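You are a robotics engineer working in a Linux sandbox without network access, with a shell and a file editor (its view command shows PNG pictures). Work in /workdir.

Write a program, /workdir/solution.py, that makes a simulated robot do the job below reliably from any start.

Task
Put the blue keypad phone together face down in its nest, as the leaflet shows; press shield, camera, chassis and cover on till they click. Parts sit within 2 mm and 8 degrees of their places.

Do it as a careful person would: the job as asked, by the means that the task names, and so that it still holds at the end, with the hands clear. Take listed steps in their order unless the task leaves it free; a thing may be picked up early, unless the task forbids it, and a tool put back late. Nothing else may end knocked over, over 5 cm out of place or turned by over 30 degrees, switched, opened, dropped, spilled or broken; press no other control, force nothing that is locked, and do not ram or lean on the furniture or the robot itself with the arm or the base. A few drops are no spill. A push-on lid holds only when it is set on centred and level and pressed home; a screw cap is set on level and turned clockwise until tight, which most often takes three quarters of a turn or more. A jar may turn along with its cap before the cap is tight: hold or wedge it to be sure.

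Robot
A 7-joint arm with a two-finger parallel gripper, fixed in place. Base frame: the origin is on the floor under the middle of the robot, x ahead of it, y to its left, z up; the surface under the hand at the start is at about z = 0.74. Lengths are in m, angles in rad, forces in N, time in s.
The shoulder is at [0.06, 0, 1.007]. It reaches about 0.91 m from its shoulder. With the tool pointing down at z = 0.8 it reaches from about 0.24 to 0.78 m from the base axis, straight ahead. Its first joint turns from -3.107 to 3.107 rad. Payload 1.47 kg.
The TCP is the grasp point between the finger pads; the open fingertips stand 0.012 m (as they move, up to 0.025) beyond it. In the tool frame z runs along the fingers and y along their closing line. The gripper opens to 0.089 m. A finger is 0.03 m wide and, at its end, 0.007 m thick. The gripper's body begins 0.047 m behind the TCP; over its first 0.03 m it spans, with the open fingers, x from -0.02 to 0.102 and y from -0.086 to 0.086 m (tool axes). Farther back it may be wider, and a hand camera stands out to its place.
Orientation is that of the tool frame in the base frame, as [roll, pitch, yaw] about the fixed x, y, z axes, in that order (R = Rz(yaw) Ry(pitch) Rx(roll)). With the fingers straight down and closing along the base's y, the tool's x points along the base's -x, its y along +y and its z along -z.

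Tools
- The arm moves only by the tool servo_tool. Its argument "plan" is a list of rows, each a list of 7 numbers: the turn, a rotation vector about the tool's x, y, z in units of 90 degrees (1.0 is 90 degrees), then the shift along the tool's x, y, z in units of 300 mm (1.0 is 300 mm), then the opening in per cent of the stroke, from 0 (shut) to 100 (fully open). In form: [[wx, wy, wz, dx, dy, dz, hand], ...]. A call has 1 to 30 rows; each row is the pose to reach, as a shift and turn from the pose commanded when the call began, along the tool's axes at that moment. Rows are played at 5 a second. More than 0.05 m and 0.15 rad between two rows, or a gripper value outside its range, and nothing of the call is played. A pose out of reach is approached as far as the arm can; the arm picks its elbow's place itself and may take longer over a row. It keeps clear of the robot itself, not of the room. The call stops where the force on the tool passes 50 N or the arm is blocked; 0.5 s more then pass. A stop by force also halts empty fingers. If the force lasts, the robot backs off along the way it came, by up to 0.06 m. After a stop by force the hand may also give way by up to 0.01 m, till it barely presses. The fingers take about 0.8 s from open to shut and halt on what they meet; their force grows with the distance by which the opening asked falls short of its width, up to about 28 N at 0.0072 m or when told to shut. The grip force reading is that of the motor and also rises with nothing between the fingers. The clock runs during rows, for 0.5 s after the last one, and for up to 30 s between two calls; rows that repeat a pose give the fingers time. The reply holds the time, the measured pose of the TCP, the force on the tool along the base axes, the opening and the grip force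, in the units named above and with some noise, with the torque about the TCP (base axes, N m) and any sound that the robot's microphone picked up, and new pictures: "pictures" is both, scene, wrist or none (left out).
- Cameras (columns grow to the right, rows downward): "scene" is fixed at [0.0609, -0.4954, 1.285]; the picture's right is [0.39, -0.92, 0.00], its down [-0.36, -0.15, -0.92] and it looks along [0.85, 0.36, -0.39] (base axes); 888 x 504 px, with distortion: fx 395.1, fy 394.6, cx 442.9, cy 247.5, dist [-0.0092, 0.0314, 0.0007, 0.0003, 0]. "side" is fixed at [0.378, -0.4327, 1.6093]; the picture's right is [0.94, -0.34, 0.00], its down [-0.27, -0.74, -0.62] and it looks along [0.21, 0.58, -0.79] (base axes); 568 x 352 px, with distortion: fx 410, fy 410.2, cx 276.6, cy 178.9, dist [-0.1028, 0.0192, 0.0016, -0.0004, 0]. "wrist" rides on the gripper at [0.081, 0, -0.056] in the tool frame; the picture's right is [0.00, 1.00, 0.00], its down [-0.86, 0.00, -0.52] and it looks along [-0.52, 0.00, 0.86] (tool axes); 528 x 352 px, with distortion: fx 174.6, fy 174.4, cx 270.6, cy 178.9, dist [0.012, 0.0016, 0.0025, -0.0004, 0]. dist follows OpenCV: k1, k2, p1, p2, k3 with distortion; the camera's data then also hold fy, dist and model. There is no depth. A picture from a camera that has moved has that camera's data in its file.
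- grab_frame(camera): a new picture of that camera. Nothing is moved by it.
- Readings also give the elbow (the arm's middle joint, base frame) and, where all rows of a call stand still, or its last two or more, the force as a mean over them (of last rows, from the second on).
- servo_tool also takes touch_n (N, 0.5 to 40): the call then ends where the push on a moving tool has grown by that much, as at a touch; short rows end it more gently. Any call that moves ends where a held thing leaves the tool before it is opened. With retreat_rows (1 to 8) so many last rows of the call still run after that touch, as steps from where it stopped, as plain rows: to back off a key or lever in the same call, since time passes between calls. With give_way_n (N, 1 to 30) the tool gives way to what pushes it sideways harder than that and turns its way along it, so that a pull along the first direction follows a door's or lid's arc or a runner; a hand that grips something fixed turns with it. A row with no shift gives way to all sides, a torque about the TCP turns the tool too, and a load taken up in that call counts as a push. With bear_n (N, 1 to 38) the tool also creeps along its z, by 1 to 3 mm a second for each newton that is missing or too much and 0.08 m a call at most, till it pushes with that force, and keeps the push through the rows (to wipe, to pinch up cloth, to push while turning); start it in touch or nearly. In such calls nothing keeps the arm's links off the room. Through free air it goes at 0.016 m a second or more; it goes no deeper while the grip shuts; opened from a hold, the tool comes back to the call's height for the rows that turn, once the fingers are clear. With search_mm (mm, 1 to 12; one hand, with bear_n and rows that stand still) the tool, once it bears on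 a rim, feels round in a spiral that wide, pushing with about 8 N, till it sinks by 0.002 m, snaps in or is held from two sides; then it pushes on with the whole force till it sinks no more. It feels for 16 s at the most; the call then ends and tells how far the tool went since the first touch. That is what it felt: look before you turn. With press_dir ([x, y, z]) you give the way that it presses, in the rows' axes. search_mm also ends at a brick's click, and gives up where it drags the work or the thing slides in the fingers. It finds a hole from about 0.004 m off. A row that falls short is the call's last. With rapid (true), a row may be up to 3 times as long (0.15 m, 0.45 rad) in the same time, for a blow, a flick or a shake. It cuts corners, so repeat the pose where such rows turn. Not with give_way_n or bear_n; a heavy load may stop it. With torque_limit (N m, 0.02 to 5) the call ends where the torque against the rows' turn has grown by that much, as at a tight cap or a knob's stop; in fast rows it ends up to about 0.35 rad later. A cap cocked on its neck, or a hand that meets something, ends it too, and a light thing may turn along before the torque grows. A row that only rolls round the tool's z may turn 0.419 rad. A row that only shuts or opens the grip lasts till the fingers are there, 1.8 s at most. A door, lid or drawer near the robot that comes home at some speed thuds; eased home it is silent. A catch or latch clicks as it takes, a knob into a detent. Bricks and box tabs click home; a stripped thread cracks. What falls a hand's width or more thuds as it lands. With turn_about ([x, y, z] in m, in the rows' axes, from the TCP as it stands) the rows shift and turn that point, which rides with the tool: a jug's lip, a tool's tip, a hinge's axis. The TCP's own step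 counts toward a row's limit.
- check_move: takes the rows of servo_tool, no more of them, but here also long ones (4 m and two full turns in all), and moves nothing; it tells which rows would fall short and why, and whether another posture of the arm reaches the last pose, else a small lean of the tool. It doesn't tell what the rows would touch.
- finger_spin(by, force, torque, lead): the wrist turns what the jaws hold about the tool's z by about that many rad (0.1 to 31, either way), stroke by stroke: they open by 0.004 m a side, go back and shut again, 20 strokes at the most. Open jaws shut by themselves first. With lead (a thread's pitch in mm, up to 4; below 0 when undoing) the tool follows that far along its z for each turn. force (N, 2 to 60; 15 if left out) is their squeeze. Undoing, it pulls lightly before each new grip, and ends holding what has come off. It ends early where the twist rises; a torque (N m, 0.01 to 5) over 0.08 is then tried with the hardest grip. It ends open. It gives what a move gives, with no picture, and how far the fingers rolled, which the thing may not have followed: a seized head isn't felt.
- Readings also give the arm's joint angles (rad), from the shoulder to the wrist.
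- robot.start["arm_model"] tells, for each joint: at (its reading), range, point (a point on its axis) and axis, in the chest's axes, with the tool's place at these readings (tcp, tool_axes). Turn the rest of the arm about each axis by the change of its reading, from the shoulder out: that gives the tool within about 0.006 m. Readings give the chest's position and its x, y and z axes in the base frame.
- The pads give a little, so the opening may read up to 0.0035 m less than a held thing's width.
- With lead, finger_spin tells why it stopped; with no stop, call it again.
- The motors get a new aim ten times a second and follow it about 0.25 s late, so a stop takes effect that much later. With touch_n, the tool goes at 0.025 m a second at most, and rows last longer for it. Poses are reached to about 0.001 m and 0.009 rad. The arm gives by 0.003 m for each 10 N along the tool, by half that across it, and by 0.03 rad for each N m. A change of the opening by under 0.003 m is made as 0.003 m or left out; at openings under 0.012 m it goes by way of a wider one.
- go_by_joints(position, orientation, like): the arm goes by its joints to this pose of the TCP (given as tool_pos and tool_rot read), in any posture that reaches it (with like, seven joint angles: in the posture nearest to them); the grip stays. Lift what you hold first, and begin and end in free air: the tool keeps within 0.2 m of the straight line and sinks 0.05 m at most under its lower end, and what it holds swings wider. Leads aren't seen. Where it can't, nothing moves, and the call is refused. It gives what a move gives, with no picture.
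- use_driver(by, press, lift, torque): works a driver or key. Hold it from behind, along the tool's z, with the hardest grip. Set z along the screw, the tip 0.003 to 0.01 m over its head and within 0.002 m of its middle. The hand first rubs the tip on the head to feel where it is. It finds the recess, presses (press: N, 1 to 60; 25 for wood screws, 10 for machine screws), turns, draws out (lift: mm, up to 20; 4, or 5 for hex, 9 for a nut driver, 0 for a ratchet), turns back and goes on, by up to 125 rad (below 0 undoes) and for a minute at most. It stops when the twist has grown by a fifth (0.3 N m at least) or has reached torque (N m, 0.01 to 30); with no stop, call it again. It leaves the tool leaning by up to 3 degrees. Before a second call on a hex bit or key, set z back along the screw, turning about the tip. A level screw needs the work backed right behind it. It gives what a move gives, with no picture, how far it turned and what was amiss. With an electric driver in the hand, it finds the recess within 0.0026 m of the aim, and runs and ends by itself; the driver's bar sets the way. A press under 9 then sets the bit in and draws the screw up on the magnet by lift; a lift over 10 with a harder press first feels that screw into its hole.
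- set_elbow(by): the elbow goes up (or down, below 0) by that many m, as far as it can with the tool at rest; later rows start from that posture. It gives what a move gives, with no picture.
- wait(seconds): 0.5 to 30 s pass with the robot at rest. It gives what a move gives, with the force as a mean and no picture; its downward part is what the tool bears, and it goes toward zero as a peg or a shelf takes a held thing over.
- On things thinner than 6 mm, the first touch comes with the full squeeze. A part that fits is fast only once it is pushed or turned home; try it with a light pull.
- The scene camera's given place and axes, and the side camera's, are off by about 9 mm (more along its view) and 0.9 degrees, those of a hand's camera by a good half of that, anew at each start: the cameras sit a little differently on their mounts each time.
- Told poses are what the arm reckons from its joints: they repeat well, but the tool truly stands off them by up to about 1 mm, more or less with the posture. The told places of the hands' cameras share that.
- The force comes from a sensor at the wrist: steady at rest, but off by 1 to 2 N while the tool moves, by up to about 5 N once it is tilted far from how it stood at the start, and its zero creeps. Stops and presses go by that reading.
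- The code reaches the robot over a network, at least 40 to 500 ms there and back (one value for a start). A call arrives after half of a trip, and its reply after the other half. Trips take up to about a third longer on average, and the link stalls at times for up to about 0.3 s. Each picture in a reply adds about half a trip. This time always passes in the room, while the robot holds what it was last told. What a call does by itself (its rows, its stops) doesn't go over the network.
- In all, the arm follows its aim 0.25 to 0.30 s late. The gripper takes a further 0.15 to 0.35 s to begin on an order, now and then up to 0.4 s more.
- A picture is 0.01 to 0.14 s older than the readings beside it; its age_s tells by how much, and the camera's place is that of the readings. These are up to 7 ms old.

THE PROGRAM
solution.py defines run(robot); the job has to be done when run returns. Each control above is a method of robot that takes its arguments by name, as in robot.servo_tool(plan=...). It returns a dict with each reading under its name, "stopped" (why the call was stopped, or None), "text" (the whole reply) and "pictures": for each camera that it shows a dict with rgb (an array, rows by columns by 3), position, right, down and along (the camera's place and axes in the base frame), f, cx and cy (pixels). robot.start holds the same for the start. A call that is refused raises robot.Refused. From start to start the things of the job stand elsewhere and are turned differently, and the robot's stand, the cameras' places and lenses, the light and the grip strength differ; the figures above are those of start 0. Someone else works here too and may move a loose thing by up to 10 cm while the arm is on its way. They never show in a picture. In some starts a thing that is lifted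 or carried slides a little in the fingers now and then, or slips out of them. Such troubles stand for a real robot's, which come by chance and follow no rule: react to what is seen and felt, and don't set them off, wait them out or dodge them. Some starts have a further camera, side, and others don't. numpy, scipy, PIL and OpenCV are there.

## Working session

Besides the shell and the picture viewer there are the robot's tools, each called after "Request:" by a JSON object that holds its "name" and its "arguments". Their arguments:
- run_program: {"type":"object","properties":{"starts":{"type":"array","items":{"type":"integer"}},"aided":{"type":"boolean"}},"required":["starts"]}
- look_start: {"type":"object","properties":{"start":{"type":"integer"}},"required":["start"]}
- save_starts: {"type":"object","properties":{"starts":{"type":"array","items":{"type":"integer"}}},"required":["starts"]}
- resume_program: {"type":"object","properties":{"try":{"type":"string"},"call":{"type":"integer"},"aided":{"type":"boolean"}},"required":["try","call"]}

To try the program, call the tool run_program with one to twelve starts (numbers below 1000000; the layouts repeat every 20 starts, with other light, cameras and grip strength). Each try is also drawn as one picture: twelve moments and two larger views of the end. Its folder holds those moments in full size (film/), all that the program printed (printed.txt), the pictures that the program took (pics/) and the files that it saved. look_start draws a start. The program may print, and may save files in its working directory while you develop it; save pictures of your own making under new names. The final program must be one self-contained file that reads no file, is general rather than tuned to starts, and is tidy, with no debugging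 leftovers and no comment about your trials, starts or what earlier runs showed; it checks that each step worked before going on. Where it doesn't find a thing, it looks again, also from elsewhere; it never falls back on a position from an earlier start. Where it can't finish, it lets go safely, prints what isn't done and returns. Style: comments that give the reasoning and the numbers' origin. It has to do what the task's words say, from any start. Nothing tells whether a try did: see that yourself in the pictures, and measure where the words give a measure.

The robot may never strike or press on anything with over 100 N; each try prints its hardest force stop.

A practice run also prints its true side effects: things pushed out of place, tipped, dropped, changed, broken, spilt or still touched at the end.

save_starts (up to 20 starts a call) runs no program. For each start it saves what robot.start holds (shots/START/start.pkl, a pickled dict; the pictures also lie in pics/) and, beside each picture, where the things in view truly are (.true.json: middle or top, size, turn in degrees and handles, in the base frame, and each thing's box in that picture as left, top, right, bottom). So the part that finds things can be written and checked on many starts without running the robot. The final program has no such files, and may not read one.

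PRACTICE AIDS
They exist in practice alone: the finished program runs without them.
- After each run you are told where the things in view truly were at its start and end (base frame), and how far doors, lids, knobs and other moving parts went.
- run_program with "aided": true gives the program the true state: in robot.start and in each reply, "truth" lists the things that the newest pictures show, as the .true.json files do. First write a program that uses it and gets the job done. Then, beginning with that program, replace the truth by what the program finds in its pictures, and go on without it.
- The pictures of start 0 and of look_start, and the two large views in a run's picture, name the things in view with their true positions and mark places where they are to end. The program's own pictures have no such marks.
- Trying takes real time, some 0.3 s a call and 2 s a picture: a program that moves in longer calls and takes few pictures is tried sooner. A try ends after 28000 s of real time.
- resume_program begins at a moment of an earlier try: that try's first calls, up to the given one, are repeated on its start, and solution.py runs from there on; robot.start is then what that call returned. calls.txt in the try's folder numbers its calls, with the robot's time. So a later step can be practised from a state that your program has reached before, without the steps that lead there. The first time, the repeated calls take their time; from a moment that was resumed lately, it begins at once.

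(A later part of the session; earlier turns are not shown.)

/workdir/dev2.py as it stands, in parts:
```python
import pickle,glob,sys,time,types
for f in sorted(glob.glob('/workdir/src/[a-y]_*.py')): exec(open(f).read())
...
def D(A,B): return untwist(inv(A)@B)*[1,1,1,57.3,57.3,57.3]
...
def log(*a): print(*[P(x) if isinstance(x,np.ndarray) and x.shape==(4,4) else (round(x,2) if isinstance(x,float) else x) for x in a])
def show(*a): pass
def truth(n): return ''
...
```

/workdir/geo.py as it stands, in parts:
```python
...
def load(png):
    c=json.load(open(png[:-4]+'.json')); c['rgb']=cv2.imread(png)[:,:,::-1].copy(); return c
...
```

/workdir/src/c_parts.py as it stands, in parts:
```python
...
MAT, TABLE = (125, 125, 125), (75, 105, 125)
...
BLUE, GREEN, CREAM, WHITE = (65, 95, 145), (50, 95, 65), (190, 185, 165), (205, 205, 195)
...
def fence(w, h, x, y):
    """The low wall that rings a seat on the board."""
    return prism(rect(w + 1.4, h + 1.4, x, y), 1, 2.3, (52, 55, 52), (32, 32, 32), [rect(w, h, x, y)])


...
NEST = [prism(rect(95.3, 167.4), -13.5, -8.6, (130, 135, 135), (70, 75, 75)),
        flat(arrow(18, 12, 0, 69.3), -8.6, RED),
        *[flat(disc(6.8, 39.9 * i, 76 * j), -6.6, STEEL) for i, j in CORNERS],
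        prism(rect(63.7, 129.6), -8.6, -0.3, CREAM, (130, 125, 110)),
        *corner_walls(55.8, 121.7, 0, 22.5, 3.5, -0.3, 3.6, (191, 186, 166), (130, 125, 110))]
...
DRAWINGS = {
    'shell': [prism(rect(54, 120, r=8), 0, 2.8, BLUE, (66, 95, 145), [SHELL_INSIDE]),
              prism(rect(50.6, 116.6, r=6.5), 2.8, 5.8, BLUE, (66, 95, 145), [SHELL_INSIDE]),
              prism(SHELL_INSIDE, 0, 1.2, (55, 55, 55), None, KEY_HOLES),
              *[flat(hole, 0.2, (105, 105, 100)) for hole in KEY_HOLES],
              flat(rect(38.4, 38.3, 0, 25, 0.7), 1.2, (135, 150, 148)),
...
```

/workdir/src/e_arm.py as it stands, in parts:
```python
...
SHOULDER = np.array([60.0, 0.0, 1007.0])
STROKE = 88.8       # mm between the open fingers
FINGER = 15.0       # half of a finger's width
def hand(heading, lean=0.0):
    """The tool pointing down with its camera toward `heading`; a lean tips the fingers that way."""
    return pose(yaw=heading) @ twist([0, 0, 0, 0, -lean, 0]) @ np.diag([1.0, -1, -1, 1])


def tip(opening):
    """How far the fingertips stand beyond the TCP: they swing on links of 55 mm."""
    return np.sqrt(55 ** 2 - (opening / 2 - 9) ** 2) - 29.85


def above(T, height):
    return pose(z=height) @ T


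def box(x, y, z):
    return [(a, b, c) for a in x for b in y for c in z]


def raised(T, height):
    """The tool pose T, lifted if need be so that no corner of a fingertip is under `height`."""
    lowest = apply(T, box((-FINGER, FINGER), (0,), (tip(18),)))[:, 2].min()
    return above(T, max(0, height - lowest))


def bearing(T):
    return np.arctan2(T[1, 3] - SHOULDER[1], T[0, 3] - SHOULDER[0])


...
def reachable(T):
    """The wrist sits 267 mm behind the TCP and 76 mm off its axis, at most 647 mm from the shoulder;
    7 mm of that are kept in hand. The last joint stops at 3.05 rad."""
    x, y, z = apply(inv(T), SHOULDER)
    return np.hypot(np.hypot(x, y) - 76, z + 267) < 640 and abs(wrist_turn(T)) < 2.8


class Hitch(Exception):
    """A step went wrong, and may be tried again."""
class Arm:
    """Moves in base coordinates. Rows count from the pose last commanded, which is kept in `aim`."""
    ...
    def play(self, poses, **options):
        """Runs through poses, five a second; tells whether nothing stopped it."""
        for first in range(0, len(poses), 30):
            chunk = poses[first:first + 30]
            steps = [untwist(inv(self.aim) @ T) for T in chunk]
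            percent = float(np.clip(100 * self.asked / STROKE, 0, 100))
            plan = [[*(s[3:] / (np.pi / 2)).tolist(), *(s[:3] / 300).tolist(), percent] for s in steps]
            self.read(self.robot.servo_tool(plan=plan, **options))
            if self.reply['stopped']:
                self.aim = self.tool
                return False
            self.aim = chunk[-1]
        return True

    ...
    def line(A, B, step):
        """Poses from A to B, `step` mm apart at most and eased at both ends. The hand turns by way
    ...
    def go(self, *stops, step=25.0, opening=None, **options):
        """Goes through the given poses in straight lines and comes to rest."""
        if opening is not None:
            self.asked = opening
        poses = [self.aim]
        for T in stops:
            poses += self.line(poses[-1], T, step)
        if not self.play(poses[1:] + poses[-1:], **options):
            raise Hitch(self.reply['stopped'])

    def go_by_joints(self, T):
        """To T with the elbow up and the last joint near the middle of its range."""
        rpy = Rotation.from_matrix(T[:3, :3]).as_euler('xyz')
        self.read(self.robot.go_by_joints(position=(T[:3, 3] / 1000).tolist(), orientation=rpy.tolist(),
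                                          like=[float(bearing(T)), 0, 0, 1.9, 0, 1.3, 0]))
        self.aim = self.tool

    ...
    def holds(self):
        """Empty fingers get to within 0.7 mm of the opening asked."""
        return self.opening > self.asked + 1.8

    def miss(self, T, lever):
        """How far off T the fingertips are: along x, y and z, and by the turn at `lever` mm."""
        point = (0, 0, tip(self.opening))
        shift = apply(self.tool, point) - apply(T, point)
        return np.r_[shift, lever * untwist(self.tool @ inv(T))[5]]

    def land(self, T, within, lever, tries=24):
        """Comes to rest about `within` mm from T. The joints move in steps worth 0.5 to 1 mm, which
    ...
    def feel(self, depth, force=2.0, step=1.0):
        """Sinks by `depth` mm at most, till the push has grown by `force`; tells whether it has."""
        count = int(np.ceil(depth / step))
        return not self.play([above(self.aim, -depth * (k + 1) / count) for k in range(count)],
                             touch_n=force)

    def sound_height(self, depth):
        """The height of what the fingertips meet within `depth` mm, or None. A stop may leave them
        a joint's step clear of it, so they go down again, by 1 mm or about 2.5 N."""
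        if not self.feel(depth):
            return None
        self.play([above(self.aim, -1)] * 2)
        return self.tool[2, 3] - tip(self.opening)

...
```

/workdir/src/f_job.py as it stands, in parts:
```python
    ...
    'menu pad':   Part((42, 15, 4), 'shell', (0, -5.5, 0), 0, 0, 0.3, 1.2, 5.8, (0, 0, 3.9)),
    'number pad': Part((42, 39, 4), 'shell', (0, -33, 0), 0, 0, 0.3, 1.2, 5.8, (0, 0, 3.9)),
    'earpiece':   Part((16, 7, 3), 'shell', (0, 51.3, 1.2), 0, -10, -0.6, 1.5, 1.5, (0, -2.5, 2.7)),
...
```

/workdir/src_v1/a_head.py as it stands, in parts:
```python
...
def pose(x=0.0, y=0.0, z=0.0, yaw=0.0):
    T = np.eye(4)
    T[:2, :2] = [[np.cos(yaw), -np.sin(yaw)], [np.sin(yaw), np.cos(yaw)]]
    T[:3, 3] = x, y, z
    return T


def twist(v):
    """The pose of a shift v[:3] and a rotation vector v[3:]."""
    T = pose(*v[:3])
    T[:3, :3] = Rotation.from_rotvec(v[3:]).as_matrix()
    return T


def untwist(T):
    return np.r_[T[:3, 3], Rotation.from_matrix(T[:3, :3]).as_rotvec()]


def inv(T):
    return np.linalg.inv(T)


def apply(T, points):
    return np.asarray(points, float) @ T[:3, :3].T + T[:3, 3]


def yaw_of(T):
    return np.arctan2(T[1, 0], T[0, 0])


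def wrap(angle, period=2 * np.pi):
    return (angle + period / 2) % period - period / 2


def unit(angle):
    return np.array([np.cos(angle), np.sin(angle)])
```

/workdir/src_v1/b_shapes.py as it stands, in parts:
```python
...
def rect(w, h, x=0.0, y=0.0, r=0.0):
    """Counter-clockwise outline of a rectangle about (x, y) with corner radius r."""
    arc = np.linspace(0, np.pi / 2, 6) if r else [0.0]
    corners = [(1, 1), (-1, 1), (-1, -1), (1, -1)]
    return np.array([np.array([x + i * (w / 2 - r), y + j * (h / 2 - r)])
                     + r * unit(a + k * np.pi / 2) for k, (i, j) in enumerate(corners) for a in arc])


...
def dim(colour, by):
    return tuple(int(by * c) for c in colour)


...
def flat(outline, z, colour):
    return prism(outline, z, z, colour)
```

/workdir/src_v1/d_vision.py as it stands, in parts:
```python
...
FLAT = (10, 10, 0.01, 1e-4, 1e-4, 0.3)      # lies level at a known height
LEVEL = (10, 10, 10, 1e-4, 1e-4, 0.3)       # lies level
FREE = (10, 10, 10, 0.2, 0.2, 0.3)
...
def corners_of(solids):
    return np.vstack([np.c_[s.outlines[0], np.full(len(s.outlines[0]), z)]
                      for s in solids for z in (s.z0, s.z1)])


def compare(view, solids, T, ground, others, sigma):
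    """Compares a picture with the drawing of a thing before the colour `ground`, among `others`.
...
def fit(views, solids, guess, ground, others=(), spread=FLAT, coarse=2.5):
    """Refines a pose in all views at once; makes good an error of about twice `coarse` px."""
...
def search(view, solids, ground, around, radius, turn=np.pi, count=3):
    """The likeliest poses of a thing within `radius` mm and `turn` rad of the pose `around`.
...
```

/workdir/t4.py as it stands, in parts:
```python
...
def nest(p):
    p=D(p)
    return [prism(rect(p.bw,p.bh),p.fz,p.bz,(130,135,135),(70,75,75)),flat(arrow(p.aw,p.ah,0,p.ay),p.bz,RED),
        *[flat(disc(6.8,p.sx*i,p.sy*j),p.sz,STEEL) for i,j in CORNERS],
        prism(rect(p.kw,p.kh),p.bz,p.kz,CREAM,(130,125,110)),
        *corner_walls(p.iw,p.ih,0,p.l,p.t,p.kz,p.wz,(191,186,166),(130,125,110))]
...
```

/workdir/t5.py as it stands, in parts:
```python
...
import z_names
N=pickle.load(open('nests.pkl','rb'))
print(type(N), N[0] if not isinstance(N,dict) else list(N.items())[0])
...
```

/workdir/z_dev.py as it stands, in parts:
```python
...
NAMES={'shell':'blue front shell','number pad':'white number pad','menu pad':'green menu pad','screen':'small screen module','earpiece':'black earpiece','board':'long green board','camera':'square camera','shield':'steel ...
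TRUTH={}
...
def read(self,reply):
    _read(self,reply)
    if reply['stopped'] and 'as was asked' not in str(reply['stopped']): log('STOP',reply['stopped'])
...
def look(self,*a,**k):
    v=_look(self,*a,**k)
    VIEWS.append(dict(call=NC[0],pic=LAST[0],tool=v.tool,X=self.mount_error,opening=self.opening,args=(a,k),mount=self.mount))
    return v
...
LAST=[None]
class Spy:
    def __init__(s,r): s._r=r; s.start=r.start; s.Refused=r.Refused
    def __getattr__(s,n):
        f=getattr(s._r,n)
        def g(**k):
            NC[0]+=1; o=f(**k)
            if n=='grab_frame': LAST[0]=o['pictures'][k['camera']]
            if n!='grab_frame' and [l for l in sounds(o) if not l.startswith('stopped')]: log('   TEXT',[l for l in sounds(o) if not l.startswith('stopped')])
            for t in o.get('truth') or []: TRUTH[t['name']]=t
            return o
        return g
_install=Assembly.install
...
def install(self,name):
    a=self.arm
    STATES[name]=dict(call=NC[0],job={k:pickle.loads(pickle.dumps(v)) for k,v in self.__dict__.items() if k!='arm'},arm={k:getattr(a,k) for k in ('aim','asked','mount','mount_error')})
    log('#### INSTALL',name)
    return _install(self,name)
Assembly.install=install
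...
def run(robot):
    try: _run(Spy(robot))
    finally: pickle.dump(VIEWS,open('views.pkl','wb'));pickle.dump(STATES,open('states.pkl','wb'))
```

```bash
cd /workdir && cp -r src src_v2 && python - <<'EOF'
p='src/e_arm.py';s=open(p).read()
s=s.replace("""            if self.reply['stopped']:
                self.aim = self.tool
""","""            if self.reply['stopped'] or 'out of reach' in self.reply['text']:
                self.aim = self.tool
""")
s=s.replace("raise Hitch(self.reply['stopped'])","raise Hitch(self.reply['stopped'] or 'out of reach')")
s=s.replace('''def raised(T, height):
    """The tool pose T, lifted if need be so that no corner of a fingertip is under `height`."""
    lowest = apply(T, box((-FINGER, FINGER), (0,), (tip(18),)))[:, 2].min()
    return above(T, max(0, height - lowest))
''','''def toe_height(T, opening):
    """The height of the lowest corner of the fingertips, which are 7 mm thick."""
    side = opening / 2 + 7
    return apply(T, box((-FINGER, FINGER), (-side, side), (tip(opening),)))[:, 2].min()


def raised(T, height):
    """The tool pose T, lifted if need be to have the fingertips at `height` whatever the opening."""
    return above(T, max(0, height - toe_height(T, 18)))
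''')
s=s.replace("return self.tool[2, 3] - tip(self.opening)","return toe_height(self.tool, self.opening)")
open(p,'w').write(s)
EOF
cat > src/f_parts.py <<'EOF'

# ---------------------------------------------------------------------------------------------
# The parts in the leaflet's order, and how to hold them
# ---------------------------------------------------------------------------------------------

Q = np.pi / 2

# size: width, length and height.      seat: its place in its carrier's frame, clicked home.
# turn, shift: the hand's heading off the part's y, and its offset that way, which keep the fingers
#     off what already sits round the seat.
# tips: the fingertips' height over the part's foot. The pads end 1.5 mm short of the tips, so the
#     tips go about 3.5 mm down the part's side.
# rim, deck: how high over the seat its fence stands, and what lies under the fingers there.
# pat: where shut fingers meet this part and no other.
Part = namedtuple('Part', 'size carrier seat turn shift tips rim deck pat')
PARTS = {
    'shell':      Part((54, 120, 5.8), 'nest', (0, 0, 0), 0, 0, 0.3, 3.6, 0, (0, 25, 1.2)),
    'menu pad':   Part((42, 15, 4), 'shell', (0, -5.5, 0), 0, 0, 0.3, 1.2, 5.8, (0, 0, 3.9)),
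    'number pad': Part((42, 39, 4), 'shell', (0, -33, 0), 0, 0, 0.3, 1.2, 5.8, (0, 0, 3.9)),
    'earpiece':   Part((16, 7, 3), 'shell', (0, 51.3, 1.2), 0, -10, -0.6, 1.5, 1.5, (0, -2.5, 2.7)),
    'screen':     Part((41, 41, 3), 'shell', (0, 25, 1.2), 0, 0, -0.6, 1.5, 4.6, (0, 0, 2.7)),
    'board':      Part((48, 114, 1), 'shell', (0, 0, 4.2), 0, 0, -2.3, 1.6, 1.6, (0, -27, 1)),
    'camera':     Part((9, 9, 5), 'board', (0, 47.3, 1), 0, -8, 1.0, 1.4, 1.4, (0, 0, 4.2)),
    'shield':     Part((30, 16, 3), 'board', (0, 27.2, 1), 0, 0, -0.4, 1.4, 1.4, (0, 0, 3)),
    'motor':      Part((10, 10, 4), 'board', (-15.1, 47.3, 1), -Q, -7, 0.4, 1.4, 3, (-10, 0, 3.4)),
    'torch':      Part((10, 8, 5), 'board', (15.1, 47.3, 1), Q, -7, 0.8, 1.4, 3, (10, 0, 4.2)),
    'SIM':        Part((25, 15, 1), 'board', (0, -9, 1), 0, 0, -2.3, 1.5, 1.5, (0, 0, 1.3)),
    'speaker':    Part((22, 15, 4), 'board', (0, -46.3, 1), 0, 0, 0.4, 1.4, 1.4, (0, 0, 4.1)),
    'chassis':    Part((54, 120, 7.5), 'shell', (0, 0, 3.6), 0, 0, 1.8, 4, 0, (0, 4, 4.5)),
    'battery':    Part((34, 50, 5), 'chassis', (0, -9.2, 4.9), 0, 0, 1.3, 2.7, 2.7, (0, 0, 5.2)),
    'cover':      Part((54, 120, 6), 'chassis', (0, 0, 5.4), 0, 0, 2.0, 4.5, 0, (0, 0, 6)),
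}
PUSH_FITS = ('camera', 'shield', 'chassis', 'cover')
PROUD = 1.1             # a push fit stands this much higher till it has clicked
SQUEEZE = 3.5           # asking for this much under a part's width grips it with about 18 N

# Parts that look the same after a share of a turn are taken to have turned as little as may be.
TURN_SEEN = {'motor': 0, 'camera': Q / 2, 'earpiece': Q, 'shield': Q, 'torch': Q, 'speaker': Q}

Grip = namedtuple('Grip', 'tool width')         # the tool's pose in the part's frame; the opening


def is_long(name):
    return PARTS[name].size[1] > 100


def grip_on(name, lean, shift, skew=0.0):
    """A grip across the part. A leaning finger dips only its near corner, the toe; that goes 4 mm
    past the point to be held."""
    part = PARTS[name]
    heading = Q + part.turn + skew
    toe = 4.0 if lean else FINGER
    width = part.size[1 if part.turn else 0] / np.cos(skew) + 2 * toe * abs(np.tan(skew))
    held = pose(*(shift * unit(Q + part.turn)), part.tips)
    return Grip(held @ hand(heading, lean) @ pose(FINGER - toe, 0, -tip(width)), width)


def seated(name):
    """The drawing of a part with the dark gap that rings it in its seat."""
    w, h, _ = PARTS[name].size
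    gap = rect(w + 1.6, h + 1.6, r=5 if name in ('motor', 'board') else 0)
    return [flat(gap, 0.1, (30, 30, 30)), *DRAWINGS[name]]


def gripped(name, grip):
    """The drawing of a part in the hand; a narrow one is in the fingers' shadow."""
    return [s._replace(top=dim(s.top, 0.3 if grip.width < 12 else 1)) for s in DRAWINGS[name]]


def spread_for(name, spread):
    """The motor is round: pictures tell nothing of its turn."""
    return spread[:5] + (1e-4,) if name == 'motor' else spread


def distance(A, B):
    return np.linalg.norm(A[:2, 3] - B[:2, 3])


def misfit(name, A, B):
    """How far a corner of the part is carried, along x or y, from the pose A to the pose B."""
    w, h, _ = PARTS[name].size
    corners = box((-w / 2, w / 2), (-h / 2, h / 2), (0,))
    return np.abs(apply(inv(A) @ B, corners) - corners)[:, :2].max()
EOF
rm src/f_job.py
cat > src/g_job.py <<'EOF'

# ---------------------------------------------------------------------------------------------
# The job
# ---------------------------------------------------------------------------------------------

NEST_FLOOR = 754.0      # roughly, 14 mm over the table; it is then felt
REST, ON_MAT, ON_TABLE, ON_PHONE = -1.0, -11.0, -14.0, 6.0      # heights from the nest's floor
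RESTS = [(-215, 40), (-215, -90), (215, -90), (215, 40)]        # viewpoints in the nest's frame

Load = namedtuple('Load', 'grip held sight')    # the part's pose in the tool's frame, and as seen


class Unfinished(Exception):
    """The job can't be brought to its end."""


class Assembly:
    def __init__(self, robot):
        self.arm = Arm(robot)
        self.nest = pose(z=NEST_FLOOR)
        self.placed = {}        # poses of what sits in the nest
        self.spots = {}         # where each loose part was last seen
        self.load = None        # what the hand holds
        self.back = 125.0       # how far behind the nest's middle the table is known to be free
        self.pats = [0.0]       # how much higher than drawn the seated parts have felt

    # --- getting about

    def travel(self, T, opening=None, **options):
        """To T, crossing with the fingertips 7 mm over the finished phone, the highest thing here."""
        A, height = self.arm.aim, self.nest[2, 3] + 24
        stops = [raised(P, height) for P in (A, T) if raised(P, height)[2, 3] > P[2, 3] + 1]
        self.arm.go(*(stops if distance(A, T) > 8 else []), T, opening=opening, **options)

    def within_reach(self, T, point, most=0.3):
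        """The tool pose T, tipped outward about `point` as far as the arm needs."""
        pivot = pose(*point, yaw_of(self.nest))
        for tilt in np.arange(0, most + 0.01, 0.03):
            P = pivot @ twist([0, 0, 0, tilt, 0, 0]) @ inv(pivot) @ T
            if reachable(P):
                break
        return P

    def over(self, point, H, height):
        """The tool, turned like H, with its camera straight over `point` and its tips `height` up."""
        T = H.copy()
        T[:2, 3] = point[:2] - (T[:3, :3] @ (self.arm.mount @ self.arm.mount_error)[:3, 3])[:2]
        T[2, 3] = point[2]
        return raised(self.within_reach(raised(T, point[2] + height), point), point[2] + height)

    def roomy(self, T):
        """The camera's housing must clear the side wall, and the leaflet, which leans back by 25
        degrees."""
        housing = box((self.arm.mount[0, 3] + 25,), (-20, 20), (-47,))
        x, y, z = apply(inv(self.nest) @ T, housing).T
        return (y < self.back + 0.47 * (z - ON_TABLE)).all() and (x > -405).all()

    def top_view(self, name, T, grip, opening=None, ahead=0.0):
        """A picture from straight over a part, or over its seat. Taking both alike cancels most of
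        what error is left in the camera's place. The lens sees only 14 degrees ahead of straight
        down, so it goes toward a long part's far end. With no grip to go by, it looks outward."""
        H = T @ grip.tool if grip else hand(bearing(T), 0.3)
        ahead = max(ahead, PARTS[name].size[1] / 2 - 18 if grip else 0) * unit(yaw_of(H))
        level = max(T[2, 3], self.nest[2, 3] + REST)
        self.travel(self.over((*(T[:2, 3] + ahead), level), H, 26), opening)
        return self.arm.look(self.load.grip.width if self.load else 0)

    # --- the nest

    def find_nest(self):
        """Looks ahead and to both sides from close by the robot, where there is surely room. The
        nest's top end is the one away from the robot."""
        arm = self.arm
        arm.go_by_joints(pose(400, 60, 1020) @ hand(0.4, 0.75))
        for height in (1020, 1100):
            for heading in (0.4, 1.1, -0.3, 1.8, -1.0):
                arm.go(pose(400, 60, height) @ hand(heading, 0.75), opening=STROKE)
                view = arm.look(margin=6)
                T, f = self.sight_nest(view, pose(*(SHOULDER[:2] + 500 * unit(heading)), NEST_FLOOR), 500, np.pi)
                log('nest?', heading, f and (f.score, f.seen, f.pose))
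                if f:
                    turn = 0 if T[:2, 1] @ unit(bearing(T)) > 0 else np.pi
                    self.nest = pose(*f.pose[:2, 3], NEST_FLOOR, yaw_of(T) + turn)
                    return
        raise Unfinished('the nest is not in sight')

    @staticmethod
    def sight_nest(view, around, radius, turn):
        """The nest scores over 0.55, other things on the bench about 0.3 at most."""
        fits = [fit([view], NEST, T, TABLE, spread=(20, 20, 20, 1e-4, 1e-4, 0.3), coarse=4)
                for _, T in search(view, NEST, TABLE, around, radius, turn)]
        best = max(fits, key=lambda f: f.score * f.seen, default=None)
        return (best.pose, best) if best and best.score * best.seen > 0.43 else (None, None)

    def calibrate(self):
        """The hand camera sits up to 20 mm and a degree off its told place. Looks at the nest from
        all sides and a touch on its floor give that error and the nest's pose together."""
        arm, looks = self.arm, []
        for turn, lean, height, x, y in [(0, 0.3, 85, 0, 15), (0, 0.3, 70, 120, 10), (0, 0.3, 70, -120, 10),
                                         (1.4, 0, 45, -15, 0), (-1.4, 0, 45, 15, 0), (0, 0.45, 36, 0, 0),
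                                         (0, 0, 35, 0, 60)]:
            self.travel(self.over(apply(self.nest, (x, y, 0)), self.nest @ hand(Q + turn, lean), height))
            view = arm.look(margin=6)
            _, f = self.sight_nest(view, self.nest, 40, 0.15)
            if f:
                f = fit([view], NEST, f.pose, TABLE, spread=FREE, coarse=0)
                looks.append((view, f))
                self.adjust(looks, NEST_FLOOR)
            log('cal', f and (f.score, f.seen, f.pose))
        if len(looks) < 4:
            raise Unfinished('the nest is not seen well enough')
        floors = []
        for heading in (Q, 0):
            self.travel(above(self.nest, tip(0) + 8) @ hand(heading), opening=0)
            arm.grip(0)
            floors.append(arm.sound_height(16))
            arm.go(above(arm.aim, 8), step=4)
        if None in floors:
            raise Unfinished('no floor is felt in the nest')
        self.adjust(looks, np.mean(floors))
        log('X', D(np.eye(4), arm.mount_error), 'nest', self.nest, np.array(floors), 'res', np.array([np.linalg.norm(D(v.told @ arm.mount_error @ inv(v.camera) @ f.pose, self.nest)[:3]) for v, f in looks]))

    def adjust(self, looks, floor):
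        """The camera's error and the nest's pose that agree best with the looks taken so far."""
        arm_noise = np.diag([0.15, 0.15, 0.15, 1e-3, 1e-3, 1e-3]) ** 2
        terms = [(view.told, inv(view.camera) @ f.pose, np.linalg.cholesky(inv(inv(f.info) + arm_noise)).T)
                 for view, f in looks]
        scale = np.array([8, 8, 8, 0.015, 0.015, 0.015, 8, 8, 0.015])

        def misses(p):
            T = pose(p[6], p[7], floor, p[8])
            return np.concatenate([W @ untwist(inv(told @ twist(p[:6]) @ sight) @ T) for told, sight, W in terms]
                                  + [(p / scale)[:6]])

        guess = [*untwist(self.arm.mount_error), *self.nest[:2, 3], yaw_of(self.nest)]
        p = least_squares(misses, guess, loss='soft_l1', f_scale=2, x_scale=scale).x
        self.arm.mount_error = twist(p[:6])
        self.nest = pose(p[6], p[7], floor, p[8])

    # --- finding parts

    def look_round(self, points, height):
        """Pictures from over the given points of the nest's frame."""
        views = []
        for x, y in points:
            self.travel(self.over(apply(self.nest, (x, y, 0)), self.nest @ hand(Q, 0.3), height), STROKE)
            views.append(self.arm.look())
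        return views

    def scene(self, name, T):
        """The ground's colour at T, and the other things there."""
        if distance(T, self.nest) > 100:
            return MAT if T[2, 3] > self.nest[2, 3] + ON_MAT - 1.5 else TABLE, []
        return TABLE, [(NEST, self.nest)] + [(seated(n), P) for n, P in self.placed.items() if n != name]

    def likeliest(self, name, views, yaw, turn, levels):
        """Places where the part may lie, the best first."""
        found = []
        for view in views:
            for level in levels:
                around = pose(*view.camera[:2, 3], self.nest[2, 3] + level, yaw)
                radius = 1.2 * (view.camera[2, 3] - around[2, 3])
                ground = {ON_TABLE: TABLE, ON_PHONE: GREEN}.get(level, MAT)
                found += [(score, T, view) for score, T in
                          search(view, DRAWINGS[name], ground, around, radius, min(turn, TURN_SEEN.get(name, turn)))
                          if level != ON_PHONE or distance(T, self.nest) < 70]
        fits = [fit([view], DRAWINGS[name], T, *self.scene(name, T), spread=spread_for(name, FLAT), coarse=1.5)
                for _, T, view in sorted(found, key=lambda c: -c[0])[:2 + 2 * len(levels)]]
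        fits.sort(key=lambda f: -f.score * f.seen)
        log('  likeliest', name, [(round(f.score * f.seen, 2), *apply(inv(self.nest), f.pose[:3, 3]).round()) for f in fits[:3]], truth(name))
        return [f.pose for f in fits[:3]]

    def survey(self):
        """Finds the parts on their rests left and right of the nest. The leaflet stands at least
        70 mm behind the last row of them. The round motor is taken to lie like its neighbours."""
        views = self.look_round(RESTS, 42)
        for name in PARTS:
            yaw = yaw_of(self.spots['camera'] if name == 'motor' else self.nest) + (Q if name == 'cover' else 0)
            self.spots[name] = (self.likeliest(name, views, yaw, 0.5, [REST]) or [self.nest])[0]
        rows = [(inv(self.nest) @ self.spots[name])[1, 3] for name in ('number pad', 'screen', 'battery', 'cover')]
        self.back = max(self.back, max(rows) + 70)

    def guesses(self, name):
        """Where to look for a part: where it was, round that, and then all over the station."""
        last = self.spots[name]
        yield last
        x, y = np.clip((inv(self.nest) @ last)[:2, 3], (-300, -300), (400, self.back - 70))
        station = RESTS[:2] + [(0, 40), (0, -90)] + RESTS[2:]
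        for points, height in (([(x, y)], 42), (station, 42), (station, 110)):
            views = self.look_round(points, height)
            yield from self.likeliest(name, views, yaw_of(last), np.pi, [REST, ON_MAT, ON_TABLE, ON_PHONE])

    def locate(self, name):
        """The part's pose, and a picture from over it. True parts score 0.55 or more."""
        solids = DRAWINGS[name]
        for T in self.guesses(name):
            grip = self.plan_grip(name, T)
            x, y = (inv(self.nest) @ T)[:2, 3]
            if x < -370 or y > self.back - 40:
                continue
            view = self.top_view(name, T, grip, min(STROKE, PARTS[name].size[0] + 14))
            ground, others = self.scene(name, T)
            near = [P for _, P in search(view, solids, ground, T, 12, min(0.3, TURN_SEEN.get(name, 1)), 1)]
            f = max((fit([view], solids, P, ground, others, spread_for(name, FLAT)) for P in [T, *near]),
                    key=lambda f: f.score * f.seen)
            log('==', name, f.score, f.seen, f.pose, truth(name))
            show(f'{name}_a', [view], [(solids, f.pose)])
            if f.score * f.seen > 0.48:
                self.spots[name] = f.pose
                return f.pose, view
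        raise Unfinished(f'the {name} is not in sight')

    def seat(self, name):
        return self.placed.get(PARTS[name].carrier, self.nest) @ pose(*PARTS[name].seat)

    def seat_view(self, name, grip, opening=None):
        """Over the phone's bare lower end the picture would hold too little to go by, so it is
        taken no farther down than 20 mm from the middle."""
        return self.top_view(name, self.seat(name), grip, opening, -20 - PARTS[name].seat[1])

    def follow(self, name, view, extra=()):
        """Follows the phone, which shifts in its nest: first as a whole, then the part's carrier."""
        carrier = PARTS[name].carrier
        if carrier == 'nest':
            return
        shell, whole = self.placed['shell'], []
        for n, P in self.placed.items():
            M = inv(shell) @ P
            whole += [s._replace(outlines=[o @ M[:2, :2].T + M[:2, 3] for o in s.outlines],
                                 z0=s.z0 + M[2, 3], z1=s.z1 + M[2, 3]) for s in seated(n)]
        f = fit([view], whole, shell, TABLE, [(NEST, self.nest), *extra], (1, 1, 1e-3, 1e-4, 1e-4, 0.01), 1.5)
        log('  whole', f.score, f.seen, D(shell, f.pose)[[0, 1, 5]])
        if f.score < 0.3:
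            raise Hitch('the phone does not look as it should')
        self.placed = {n: f.pose @ inv(shell) @ P for n, P in self.placed.items()}
        T = self.placed[carrier]
        ground, others = self.scene(carrier, T)
        f = fit([view], seated(carrier), T, ground, [*others, *extra], (0.3, 0.3, 1e-3, 1e-4, 1e-4, 0.003), 0)
        log('  carrier', f.score, f.seen, D(T, f.pose)[[0, 1, 5]], 'in nest', D(self.nest, f.pose)[[0, 1, 5]])
        for n, P in self.placed.items():
            if n == carrier or PARTS[n].carrier == carrier != 'shell':
                self.placed[n] = f.pose @ inv(T) @ P

    # --- picking and placing

    def hand_at_seat(self, name, held):
        """A hand that is turned sideways gains no reach by leaning. It may tip, part and all, by
        up to 7 degrees: 1 mm across these small parts."""
        seat = self.seat(name)
        return self.within_reach(seat @ inv(held), seat[:3, 3], 0.12 if PARTS[name].turn else 0)

    def plan_grip(self, name, T, skews=(0.0,)):
        """The most upright and central grip that the arm reaches both at T and at the seat."""
        part = PARTS[name]
        options = []
        for lean in (0, 0.15, 0.25, 0.35, 0.45, 0.55):
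            shifts = (0, -10, -20) if is_long(name) else (0,) if lean else (part.shift, -10)
            options += [(lean + abs(shift) / 150 + abs(skew), lean, shift, skew)
                        for shift in shifts for skew in skews]
        for _, lean, shift, skew in sorted(options):
            grip = grip_on(name, lean, shift, skew)
            if all(reachable(P) and self.roomy(P) for P in (T @ grip.tool, self.hand_at_seat(name, inv(grip.tool)))):
                log('grip', name, lean, shift, skew)
                return grip
        return None

    def close_on(self, name, T, grip, top):
        """Brings the open fingers round the part, if a second look shows it still there. That look
        also gives its height, where it is off its rest. Gives the part's pose."""
        arm, part, solids = self.arm, PARTS[name], DRAWINGS[name]
        self.travel(above(T @ grip.tool, 12), min(STROKE, grip.width + 12), step=12)
        slant = arm.look()
        f = fit([top, slant], solids, T, *self.scene(name, T), spread_for(name, LEVEL))
        score = compare(slant, solids, f.pose, *self.scene(name, T), 0.7)[2]
        log('  located', f.score, score, D(T, f.pose), truth(name))
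        show(f'{name}_b', [slant], [(solids, f.pose)])
        if score < 0.25:
            raise Hitch(f'the {name} is not where it was')
        if np.linalg.norm(f.pose[:3, 3] - T[:3, 3]) > 1.8:
            T = self.spots[name] = f.pose
        goal = T @ grip.tool
        arm.go(above(goal, 5), step=8)
        if arm.feel(5, force=3, step=1.7):
            # Off its rest the fingers meet the ground, and grip what stands over that.
            goal = above(goal, arm.tool[2, 3] - goal[2, 3] + 0.3)
            log('  !! ground', toe_height(goal, grip.width) - T[2, 3])
            if toe_height(goal, grip.width) > T[2, 3] + part.size[2] - 0.5:
                raise Hitch(f'the fingers do not get round the {name}')
        arm.land(goal, 0.45, 5)
        return T

    def swing(self, name, T, top):
        """A long part that lies across the arm's way is out of reach for a square grip. Taken
        askew, it is turned on its rails till it points within 35 degrees of the robot."""
        arm = self.arm
        off = wrap(bearing(T) - yaw_of(T) - Q, np.pi)
        grip = self.plan_grip(name, T, np.sign(off) * np.arange(0.1, 0.65, 0.1))
        if grip is None:
            raise Unfinished(f'the {name} is out of reach')
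        T = self.close_on(name, T, grip, top)
        arm.grip(PARTS[name].size[0] - SQUEEZE)
        log('  skew grip', np.degrees(off), arm.opening, arm.reply['grip_force'], arm.force)
        # The closing fingers have squared the part already; the hand turns it the rest of the way.
        skew = wrap(yaw_of(grip.tool) - Q)
        rest = np.sign(off) * max(abs(off) - 0.6 - abs(skew), 0)
        tool = inv(T) @ arm.aim
        arm.go(T @ pose(yaw=rest) @ tool, step=3)
        arm.grip(min(STROKE, grip.width + 12))
        arm.go(above(arm.aim, 15), step=5)
        view = arm.look()
        for _, P in search(view, DRAWINGS[name], MAT, T @ pose(yaw=skew + rest), 30, 0.8, 1):
            self.spots[name] = P
        log('  swung', np.degrees(skew), np.degrees(rest), self.spots[name], truth(name))

    def pick(self, name, T, grip, top):
        arm = self.arm
        T = self.close_on(name, T, grip, top)
        arm.grip(grip.width - SQUEEZE)
        log('  gripped', arm.opening, arm.reply['grip_force'], arm.force, arm.miss(T @ grip.tool, 50))
        if not arm.holds() or arm.opening > grip.width + 2:
            raise Hitch(f'the {name} is not gripped as it should be')
        view = arm.look(grip.width, 0.5)
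        # The pads centre the part and square it; along them it stays where it lay.
        x, _, z, _, pitch, _ = untwist(inv(T @ grip.tool) @ view.tool)
        held = inv(grip.tool @ twist([x, 0, z, 0, pitch, 0]))
        f = self.sight_load(name, view, Load(grip, held, held), 0.5)
        log('  in grip', f.score, D(view.tool @ held, f.pose), truth(name), view.tool @ held)
        show(f'{name}_c', [view], [(DRAWINGS[name], f.pose)])
        self.load = Load(grip, held, inv(view.tool) @ f.pose)
        arm.go(above(arm.aim, 8), step=3)

    def sight_load(self, name, view, load, across):
        """Fits the held part, which can move along the pads but hardly across them."""
        spread = [across, across, 1e-3, 1e-4, 1e-4, across / 50]
        spread[0 if PARTS[name].turn else 1] = 6
        T = view.tool @ load.sight
        return fit([view], gripped(name, load.grip), T, *self.scene(name, T), spread)

    def check_load(self, name, view):
        """Corrects for a slide in the fingers. Small, dark parts are seen only to about 1 mm."""
        grip, held, sight = self.load
        f = self.sight_load(name, view, self.load, 0.1)
        slide = inv(view.tool @ sight) @ f.pose
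        log('  carried', f.score, D(np.eye(4), slide), self.arm.opening, self.arm.reply['grip_force'], truth(name), view.tool @ held)
        show(f'{name}_d', [view], [(DRAWINGS[name], f.pose)])
        if np.linalg.norm(slide[:2, 3]) > 1.6:
            log('  !! slide')
            self.load = Load(grip, held @ slide, sight @ slide)

    def place(self, name):
        """The fingers reach below most parts, so those are let go just over their fence. Those that
        the fingers can follow all the way are set down."""
        arm, part, grip = self.arm, PARTS[name], self.load.grip
        self.check_load(name, self.seat_view(name, grip))
        goal, seat = self.hand_at_seat(name, self.load.held), self.seat(name)[2, 3]
        foot = apply(goal @ self.load.held, corners_of(DRAWINGS[name][:1]) * (1, 1, 0))[:, 2].min()
        lift = 0.7 + seat + max(part.rim - foot, part.deck - toe_height(goal, grip.width))
        self.travel(above(goal, lift + 4), step=20)
        ok = arm.land(above(goal, lift), 0.2, max(part.size) / 2)
        log('  hover', ok, arm.miss(goal, max(part.size) / 2), arm.force)
        if not arm.holds():
            raise Hitch(f'the {name} slipped out')
        v2 = arm.look(grip.width, 0.5)
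        log('  before release', truth(name), v2.tool @ self.load.held)
        show(f'{name}_e', [v2], [(DRAWINGS[name], v2.tool @ self.load.sight)])
        if part.deck == 0:
            arm.feel(lift + 1, step=0.8)
            log('  touch', arm.miss(goal, 60), arm.force)
        # Fingers that leave at speed fling a light part, so they first only take off their squeeze.
        arm.grip(grip.width + 0.6)
        self.load, self.spots[name] = None, self.seat(name)
        arm.grip(grip.width + 5)
        arm.go(above(arm.aim, 8), step=3)

    # --- seating

    def inspect(self, name, grip):
        """Where the part lies, measured against its carrier in one picture."""
        solids = seated(name)
        view = self.seat_view(name, grip)
        T = above(self.seat(name), PROUD if name in PUSH_FITS else 0)
        ground, others = self.scene(name, T)
        f = fit([view], solids, T, ground, others, spread_for(name, FLAT), 1.5)
        if f.score < 0.6:
            near = [fit([view], solids, P, ground, others, spread_for(name, FLAT), 1.5) for _, P in
                    search(view, DRAWINGS[name], GREEN, T, 10, min(0.3, TURN_SEEN.get(name, 1)), 2)]
            f = max([f, *near], key=lambda f: f.score)
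        show(f'{name}_f', [view], [(solids, f.pose)])
        if f.score < 0.4:
            raise Hitch(f'the {name} is not seen in its seat')
        if not is_long(name):
            self.follow(name, view, [(solids, f.pose)])
        log('  RESULT', f.score, D(self.seat(name), f.pose)[[0, 1, 5]], misfit(name, self.seat(name), f.pose), truth(name))
        self.spots[name] = above(f.pose, self.seat(name)[2, 3] - f.pose[2, 3])
        return self.spots[name]

    def pat(self, name, T):
        """Sets the shut fingers on the part at T; gives how much higher it stands than when home.
        Fingers that have to tip for reach are set down by their lower edge."""
        arm, point = self.arm, T @ pose(*PARTS[name].pat)
        heading, half = (Q, FINGER) if name == 'camera' else (0, 7)
        P = point @ pose(z=tip(0)) @ hand(heading)
        if not reachable(P):
            P = self.within_reach(point @ pose(0, half - 2, tip(0)) @ hand(heading), point[:3, 3])
        self.travel(above(P, 9), 0)
        arm.grip(0)
        arm.land(above(P, 4), 0.5, 1)
        height = arm.sound_height(8)
        if height is None:
            raise Hitch(f'the {name} is not felt in its seat')
        log('  PAT', height - point[2, 3], np.median(self.pats), arm.force)
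        return height - point[2, 3]

    def rub(self, name, T):
        """Draws a part that rides on its fence toward its seat under the fingers. The fence stops
        it, so the fingers go 1 mm farther, which the arm's play takes up."""
        arm, seat = self.arm, self.seat(name)
        shift, turn = seat[:3, 3] - T[:3, 3], wrap(yaw_of(seat) - yaw_of(T))
        shift *= 1 + 1 / max(np.linalg.norm(shift), 0.3)
        log('  !! rub', shift, np.degrees(turn))
        arm.play([pose(*(t * shift)) @ T @ pose(yaw=t * turn) @ inv(T) @ arm.aim
                  for t in (*np.linspace(0, 1, 8), 1, 1)], bear_n=3)
        arm.aim = arm.tool

    def press(self, name):
        """Presses harder step by step till the click. The arm gives outward under load and would
        drag the part, so each step also eases off the sideways force."""
        arm = self.arm
        heard, z, last = arm.clicks, arm.tool[2, 3], 3
        for force in (8, 13, 18, 23, 28, 33, 38):
            side = 0.15 * arm.force[:2] - 0.07 * (force - last) * unit(bearing(arm.aim))
            arm.play([pose(*(side * k / 3)) @ arm.aim for k in (1, 2, 3, 3)],
                     bear_n=force, press_dir=(-arm.aim[2, :3]).tolist())
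            last = force
            log('  press', force, arm.tool[2, 3] - z, arm.force)
            if arm.clicks > heard:
                break
        arm.aim = arm.tool
        log('  CLICK', arm.clicks > heard)

    def settle(self, name, grip, clicks):
        """Looks and feels that the part is in its seat, and clicks it home if it is a push fit. A
        fence leaves a part 0.8 mm of play and holds it 1.3 mm up if it rides on it."""
        arm = self.arm
        for attempt in range(4):
            T = self.inspect(name, grip)
            off = misfit(name, self.seat(name), T)
            if off > 6:
                raise Hitch(f'the {name} lies beside its seat')
            proud = PROUD if name in PUSH_FITS and arm.clicks == clicks else 0
            height = self.pat(name, T) - proud
            if height < np.median(self.pats) - 2:
                raise Hitch(f'the {name} is not felt in its seat')
            home = height < np.median(self.pats) + 0.8 and off < (1.3, 1.6, 1.9, 1.9)[attempt]
            if not home:
                self.rub(name, T)
            elif proud:
                self.press(name)
            arm.go(above(arm.aim, 8), step=3)
            if home and (name not in PUSH_FITS or arm.clicks > clicks):
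                self.placed[name] = T
                self.pats.append(height)
                return
        raise Hitch(f'the {name} does not go home')

    # --- the steps in order

    def back_off(self, name):
        """After a hitch: straight up, and on with the part if it is still in the hand."""
        arm = self.arm
        if self.load and not arm.holds():
            T = arm.tool @ self.load.held
            self.load, self.spots[name] = None, pose(*T[:2, 3], self.nest[2, 3] + REST, yaw_of(T))
        if not self.load and arm.holds():
            arm.grip(min(STROKE, arm.opening + 8))
        arm.aim = arm.tool
        arm.play(arm.line(arm.aim, above(arm.aim, 12), 3))

    def install(self, name):
        clicks = self.arm.clicks
        for _ in range(8):
            try:
                if self.load is None:
                    grip = self.plan_grip(name, self.spots[name]) or grip_on(name, 0, 0)
                    if name != 'shell' and distance(self.spots[name], self.nest) > 100:
                        self.follow(name, self.seat_view(name, grip, 60))
                    T, top = self.locate(name)
                    if misfit(name, self.seat(name), T) > 2.5:
                        grip = self.plan_grip(name, T)
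                        if grip is None:
                            self.swing(name, T, top)
                            continue
                        self.pick(name, T, grip, top)
                if self.load:
                    grip = self.load.grip
                    self.place(name)
                return self.settle(name, grip, clicks)
            except Hitch as why:
                print(f'{name}: {why}; trying again')
                log('  !! Hitch', why, truth(name))
                self.back_off(name)
        raise Unfinished(f'the {name} would not go into its seat')

    def run(self):
        self.find_nest()
        self.calibrate()
        self.survey()
        for name in PARTS:
            self.install(name)

    def withdraw(self):
        """Lets go just over what lies under the hand, and goes up and back toward the robot."""
        arm = self.arm
        arm.aim = arm.tool
        if arm.holds():
            arm.feel(45, step=3)
            arm.grip(min(STROKE, arm.opening + 8))
        up = above(arm.aim, 50)
        if arm.play(arm.line(arm.aim, up, 10)):
            arm.play(arm.line(up, pose(*(-60 * unit(bearing(up))), 50) @ up, 20))


def run(robot):
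    job = Assembly(robot)
    try:
        job.run()
    except (Unfinished, Hitch, robot.Refused) as why:
        print(f'Not done: {why}. Still to be fitted:', ', '.join(n for n in PARTS if n not in job.placed))
    job.withdraw()
EOF
python - <<'EOF'
p='/workdir/z_dev.py';s=open(p).read()
s=s.replace("""            for t in o.get('truth') or []: TRUTH[t['name']]=t
""","""            for t in o.get('truth') or []: TRUTH[t['name']]=t
            if n=='grab_frame': monitor(o.get('truth') or [])
""")
s=s.replace("class Spy:","""JOB=[None];SEEN={};NOW=[None]
def monitor(ts):
    j=JOB[0]
    if j is None: return
    by={t['name']:t for t in ts}
    sh=TRUTH.get(NAMES['shell'])
    for n,full in NAMES.items():
        t=by.get(full)
        if t is None or n==NOW[0] and j.load: continue
        p=np.array(t['centre'])*1000
        if n in j.placed and n!='shell':
            if NAMES['shell'] not in by: continue
            p=apply(inv(pose(*(np.array(sh['centre'][:2])*1000),754,np.radians(sh['yaw']))),p);key=n+'*'
        else: key=n
        cur=np.r_[p,t.get('tilt',0)]
        if key in SEEN and np.abs(cur-SEEN[key]).max()>1.8 and n!=NOW[0]: log('  !! MOVED',key,SEEN[key],'->',cur);SEEN[key]=cur
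        if key not in SEEN or n==NOW[0]: SEEN[key]=cur
class Spy:""")
s=s.replace("    log('#### INSTALL',name)\n","    log('#### INSTALL',name,'t=%d cpu=%d'%(a.reply.get('time',0),time.process_time()))\n    JOB[0]=self;NOW[0]=name\n")
s=s.replace("import pickle","import pickle,time")
s=s.replace("    finally: pickle","    finally: log('END',' '.join('%s%s'%(k,v.round().astype(int).tolist()) for k,v in SEEN.items() if k[-1]=='*').replace(' ',''));pickle")
open(p,'w').write(s)
EOF
cd /workdir && python build.py z_dev.py && cat > t6.py <<'EOF'
from dev2 import *
import dev2
from survey2 import truth as TR
import z_names
N=pickle.load(open('nests.pkl','rb'))
got=[]
dev2.log=lambda *a: got.append(a)
for s in range(20):
    Tr=TR(s);j=Assembly.__new__(Assembly);j.nest=above(N[s],1);j.placed={};j.arm=types.SimpleNamespace(mount=pose(86,0,-65),mount_error=np.eye(4))
    Ts={n:pose(*(np.array(Tr[f]['centre'][:2])*1000),753,np.radians(Tr[f]['yaw'])) for n,f in z_names.NAMES.items() if f in Tr}
    j.back=max(125,70+max(apply(inv(j.nest),Ts[n][:3,3])[1] for n in ('number pad','screen','battery','cover') if n in Ts))
    out=[]
    for n,T in Ts.items():
        g=j.plan_grip(n,T)
        if g is None:
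            off=wrap(bearing(T)-yaw_of(T)-Q,np.pi);g=j.plan_grip(n,T,np.sign(off)*np.arange(.1,.65,.1))
            out.append(('SWING',n,round(np.degrees(off)),g and np.round(got[-1][2:],2).tolist()))
            if g:
                sk=got[-1][4];g=j.plan_grip(n,T@pose(yaw=sk+np.sign(off)*max(0,abs(off)-.6-abs(sk))));out.append(g and got[-1][2:4])
        elif got[-1][2:4]!=(0,PARTS[n].shift): out.append((n,*got[-1][2:4]))
    print(s,round(j.back),round(np.linalg.norm(j.nest[:2,3]-SHOULDER[:2])),str(out).replace("'",""))
EOF
python t6.py
```

```text
built ['/workdir/src/a_head.py', '/workdir/src/b_shapes.py', '/workdir/src/c_parts.py', '/workdir/src/d_vision.py', '/workdir/src/e_arm.py', '/workdir/src/f_parts.py', '/workdir/src/g_job.py', '/workdir/z_dev.py']
0 164 600 [(battery, 0, -10), (cover, 0.55, -20)]
1 162 650 [(number pad, 0.25, 0), (screen, 0.25, 0), (shield, 0.25, 0), (battery, 0.15, 0), (SWING, cover, -59, [0.55, -10.0, -0.1]), (0.35, -10)]
2 125 618 [(shield, 0, -10)]
3 151 597 [(number pad, 0, -10), (shield, 0.25, 0), (cover, 0.35, 0)]
4 125 676 [(earpiece, 0.15, 0), (shield, 0.15, 0), (battery, 0.15, 0), (SWING, cover, -64, [0.45, 0.0, -0.2]), (0.35, 0)]
5 188 577 [(number pad, 0, -10), (screen, 0, -10), (shield, 0, -10), (cover, 0, -20)]
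6 143 647 [(board, 0.15, -10), (shield, 0.15, 0), (cover, 0.45, 0)]
7 196 642 [(number pad, 0.25, 0), (screen, 0.15, 0), (shield, 0.25, 0), (battery, 0.35, 0), (SWING, cover, -76, [0.55, 0.0, -0.6]), (0.45, -10)]
8 125 576 []
9 125 593 [(shield, 0.25, 0)]
10 125 576 []
11 125 593 []
12 125 668 [(battery, 0.25, 0), (SWING, cover, -63, [0.55, 0.0, -0.3]), (0.45, 0)]
13 165 589 [(cover, 0.15, -10)]
14 125 574 [(shield, 0.25, 0)]
15 196 634 [(number pad, 0, -10), (shield, 0.25, 0), (battery, 0.35, 0), (SWING, cover, -72, [0.55, 0.0, -0.6]), (0.45, -10)]
16 161 643 [(board, 0, -10), (battery, 0.25, 0), (SWING, cover, -66, [0.55, -10.0, -0.5]), (0.55, 0)]
17 125 640 [(number pad, 0.15, 0), (shield, 0.25, 0), (cover, 0.25, -20)]
18 154 581 [(cover, 0, -20)]
19 125 708 [(screen, 0.15, 0), (earpiece, 0.25, 0), (camera, 0.25, 0), (shield, 0.15, 0), (SWING, motor, -17, None), (torch, 0.25, 0), (cover, 0.35, -10)]
```

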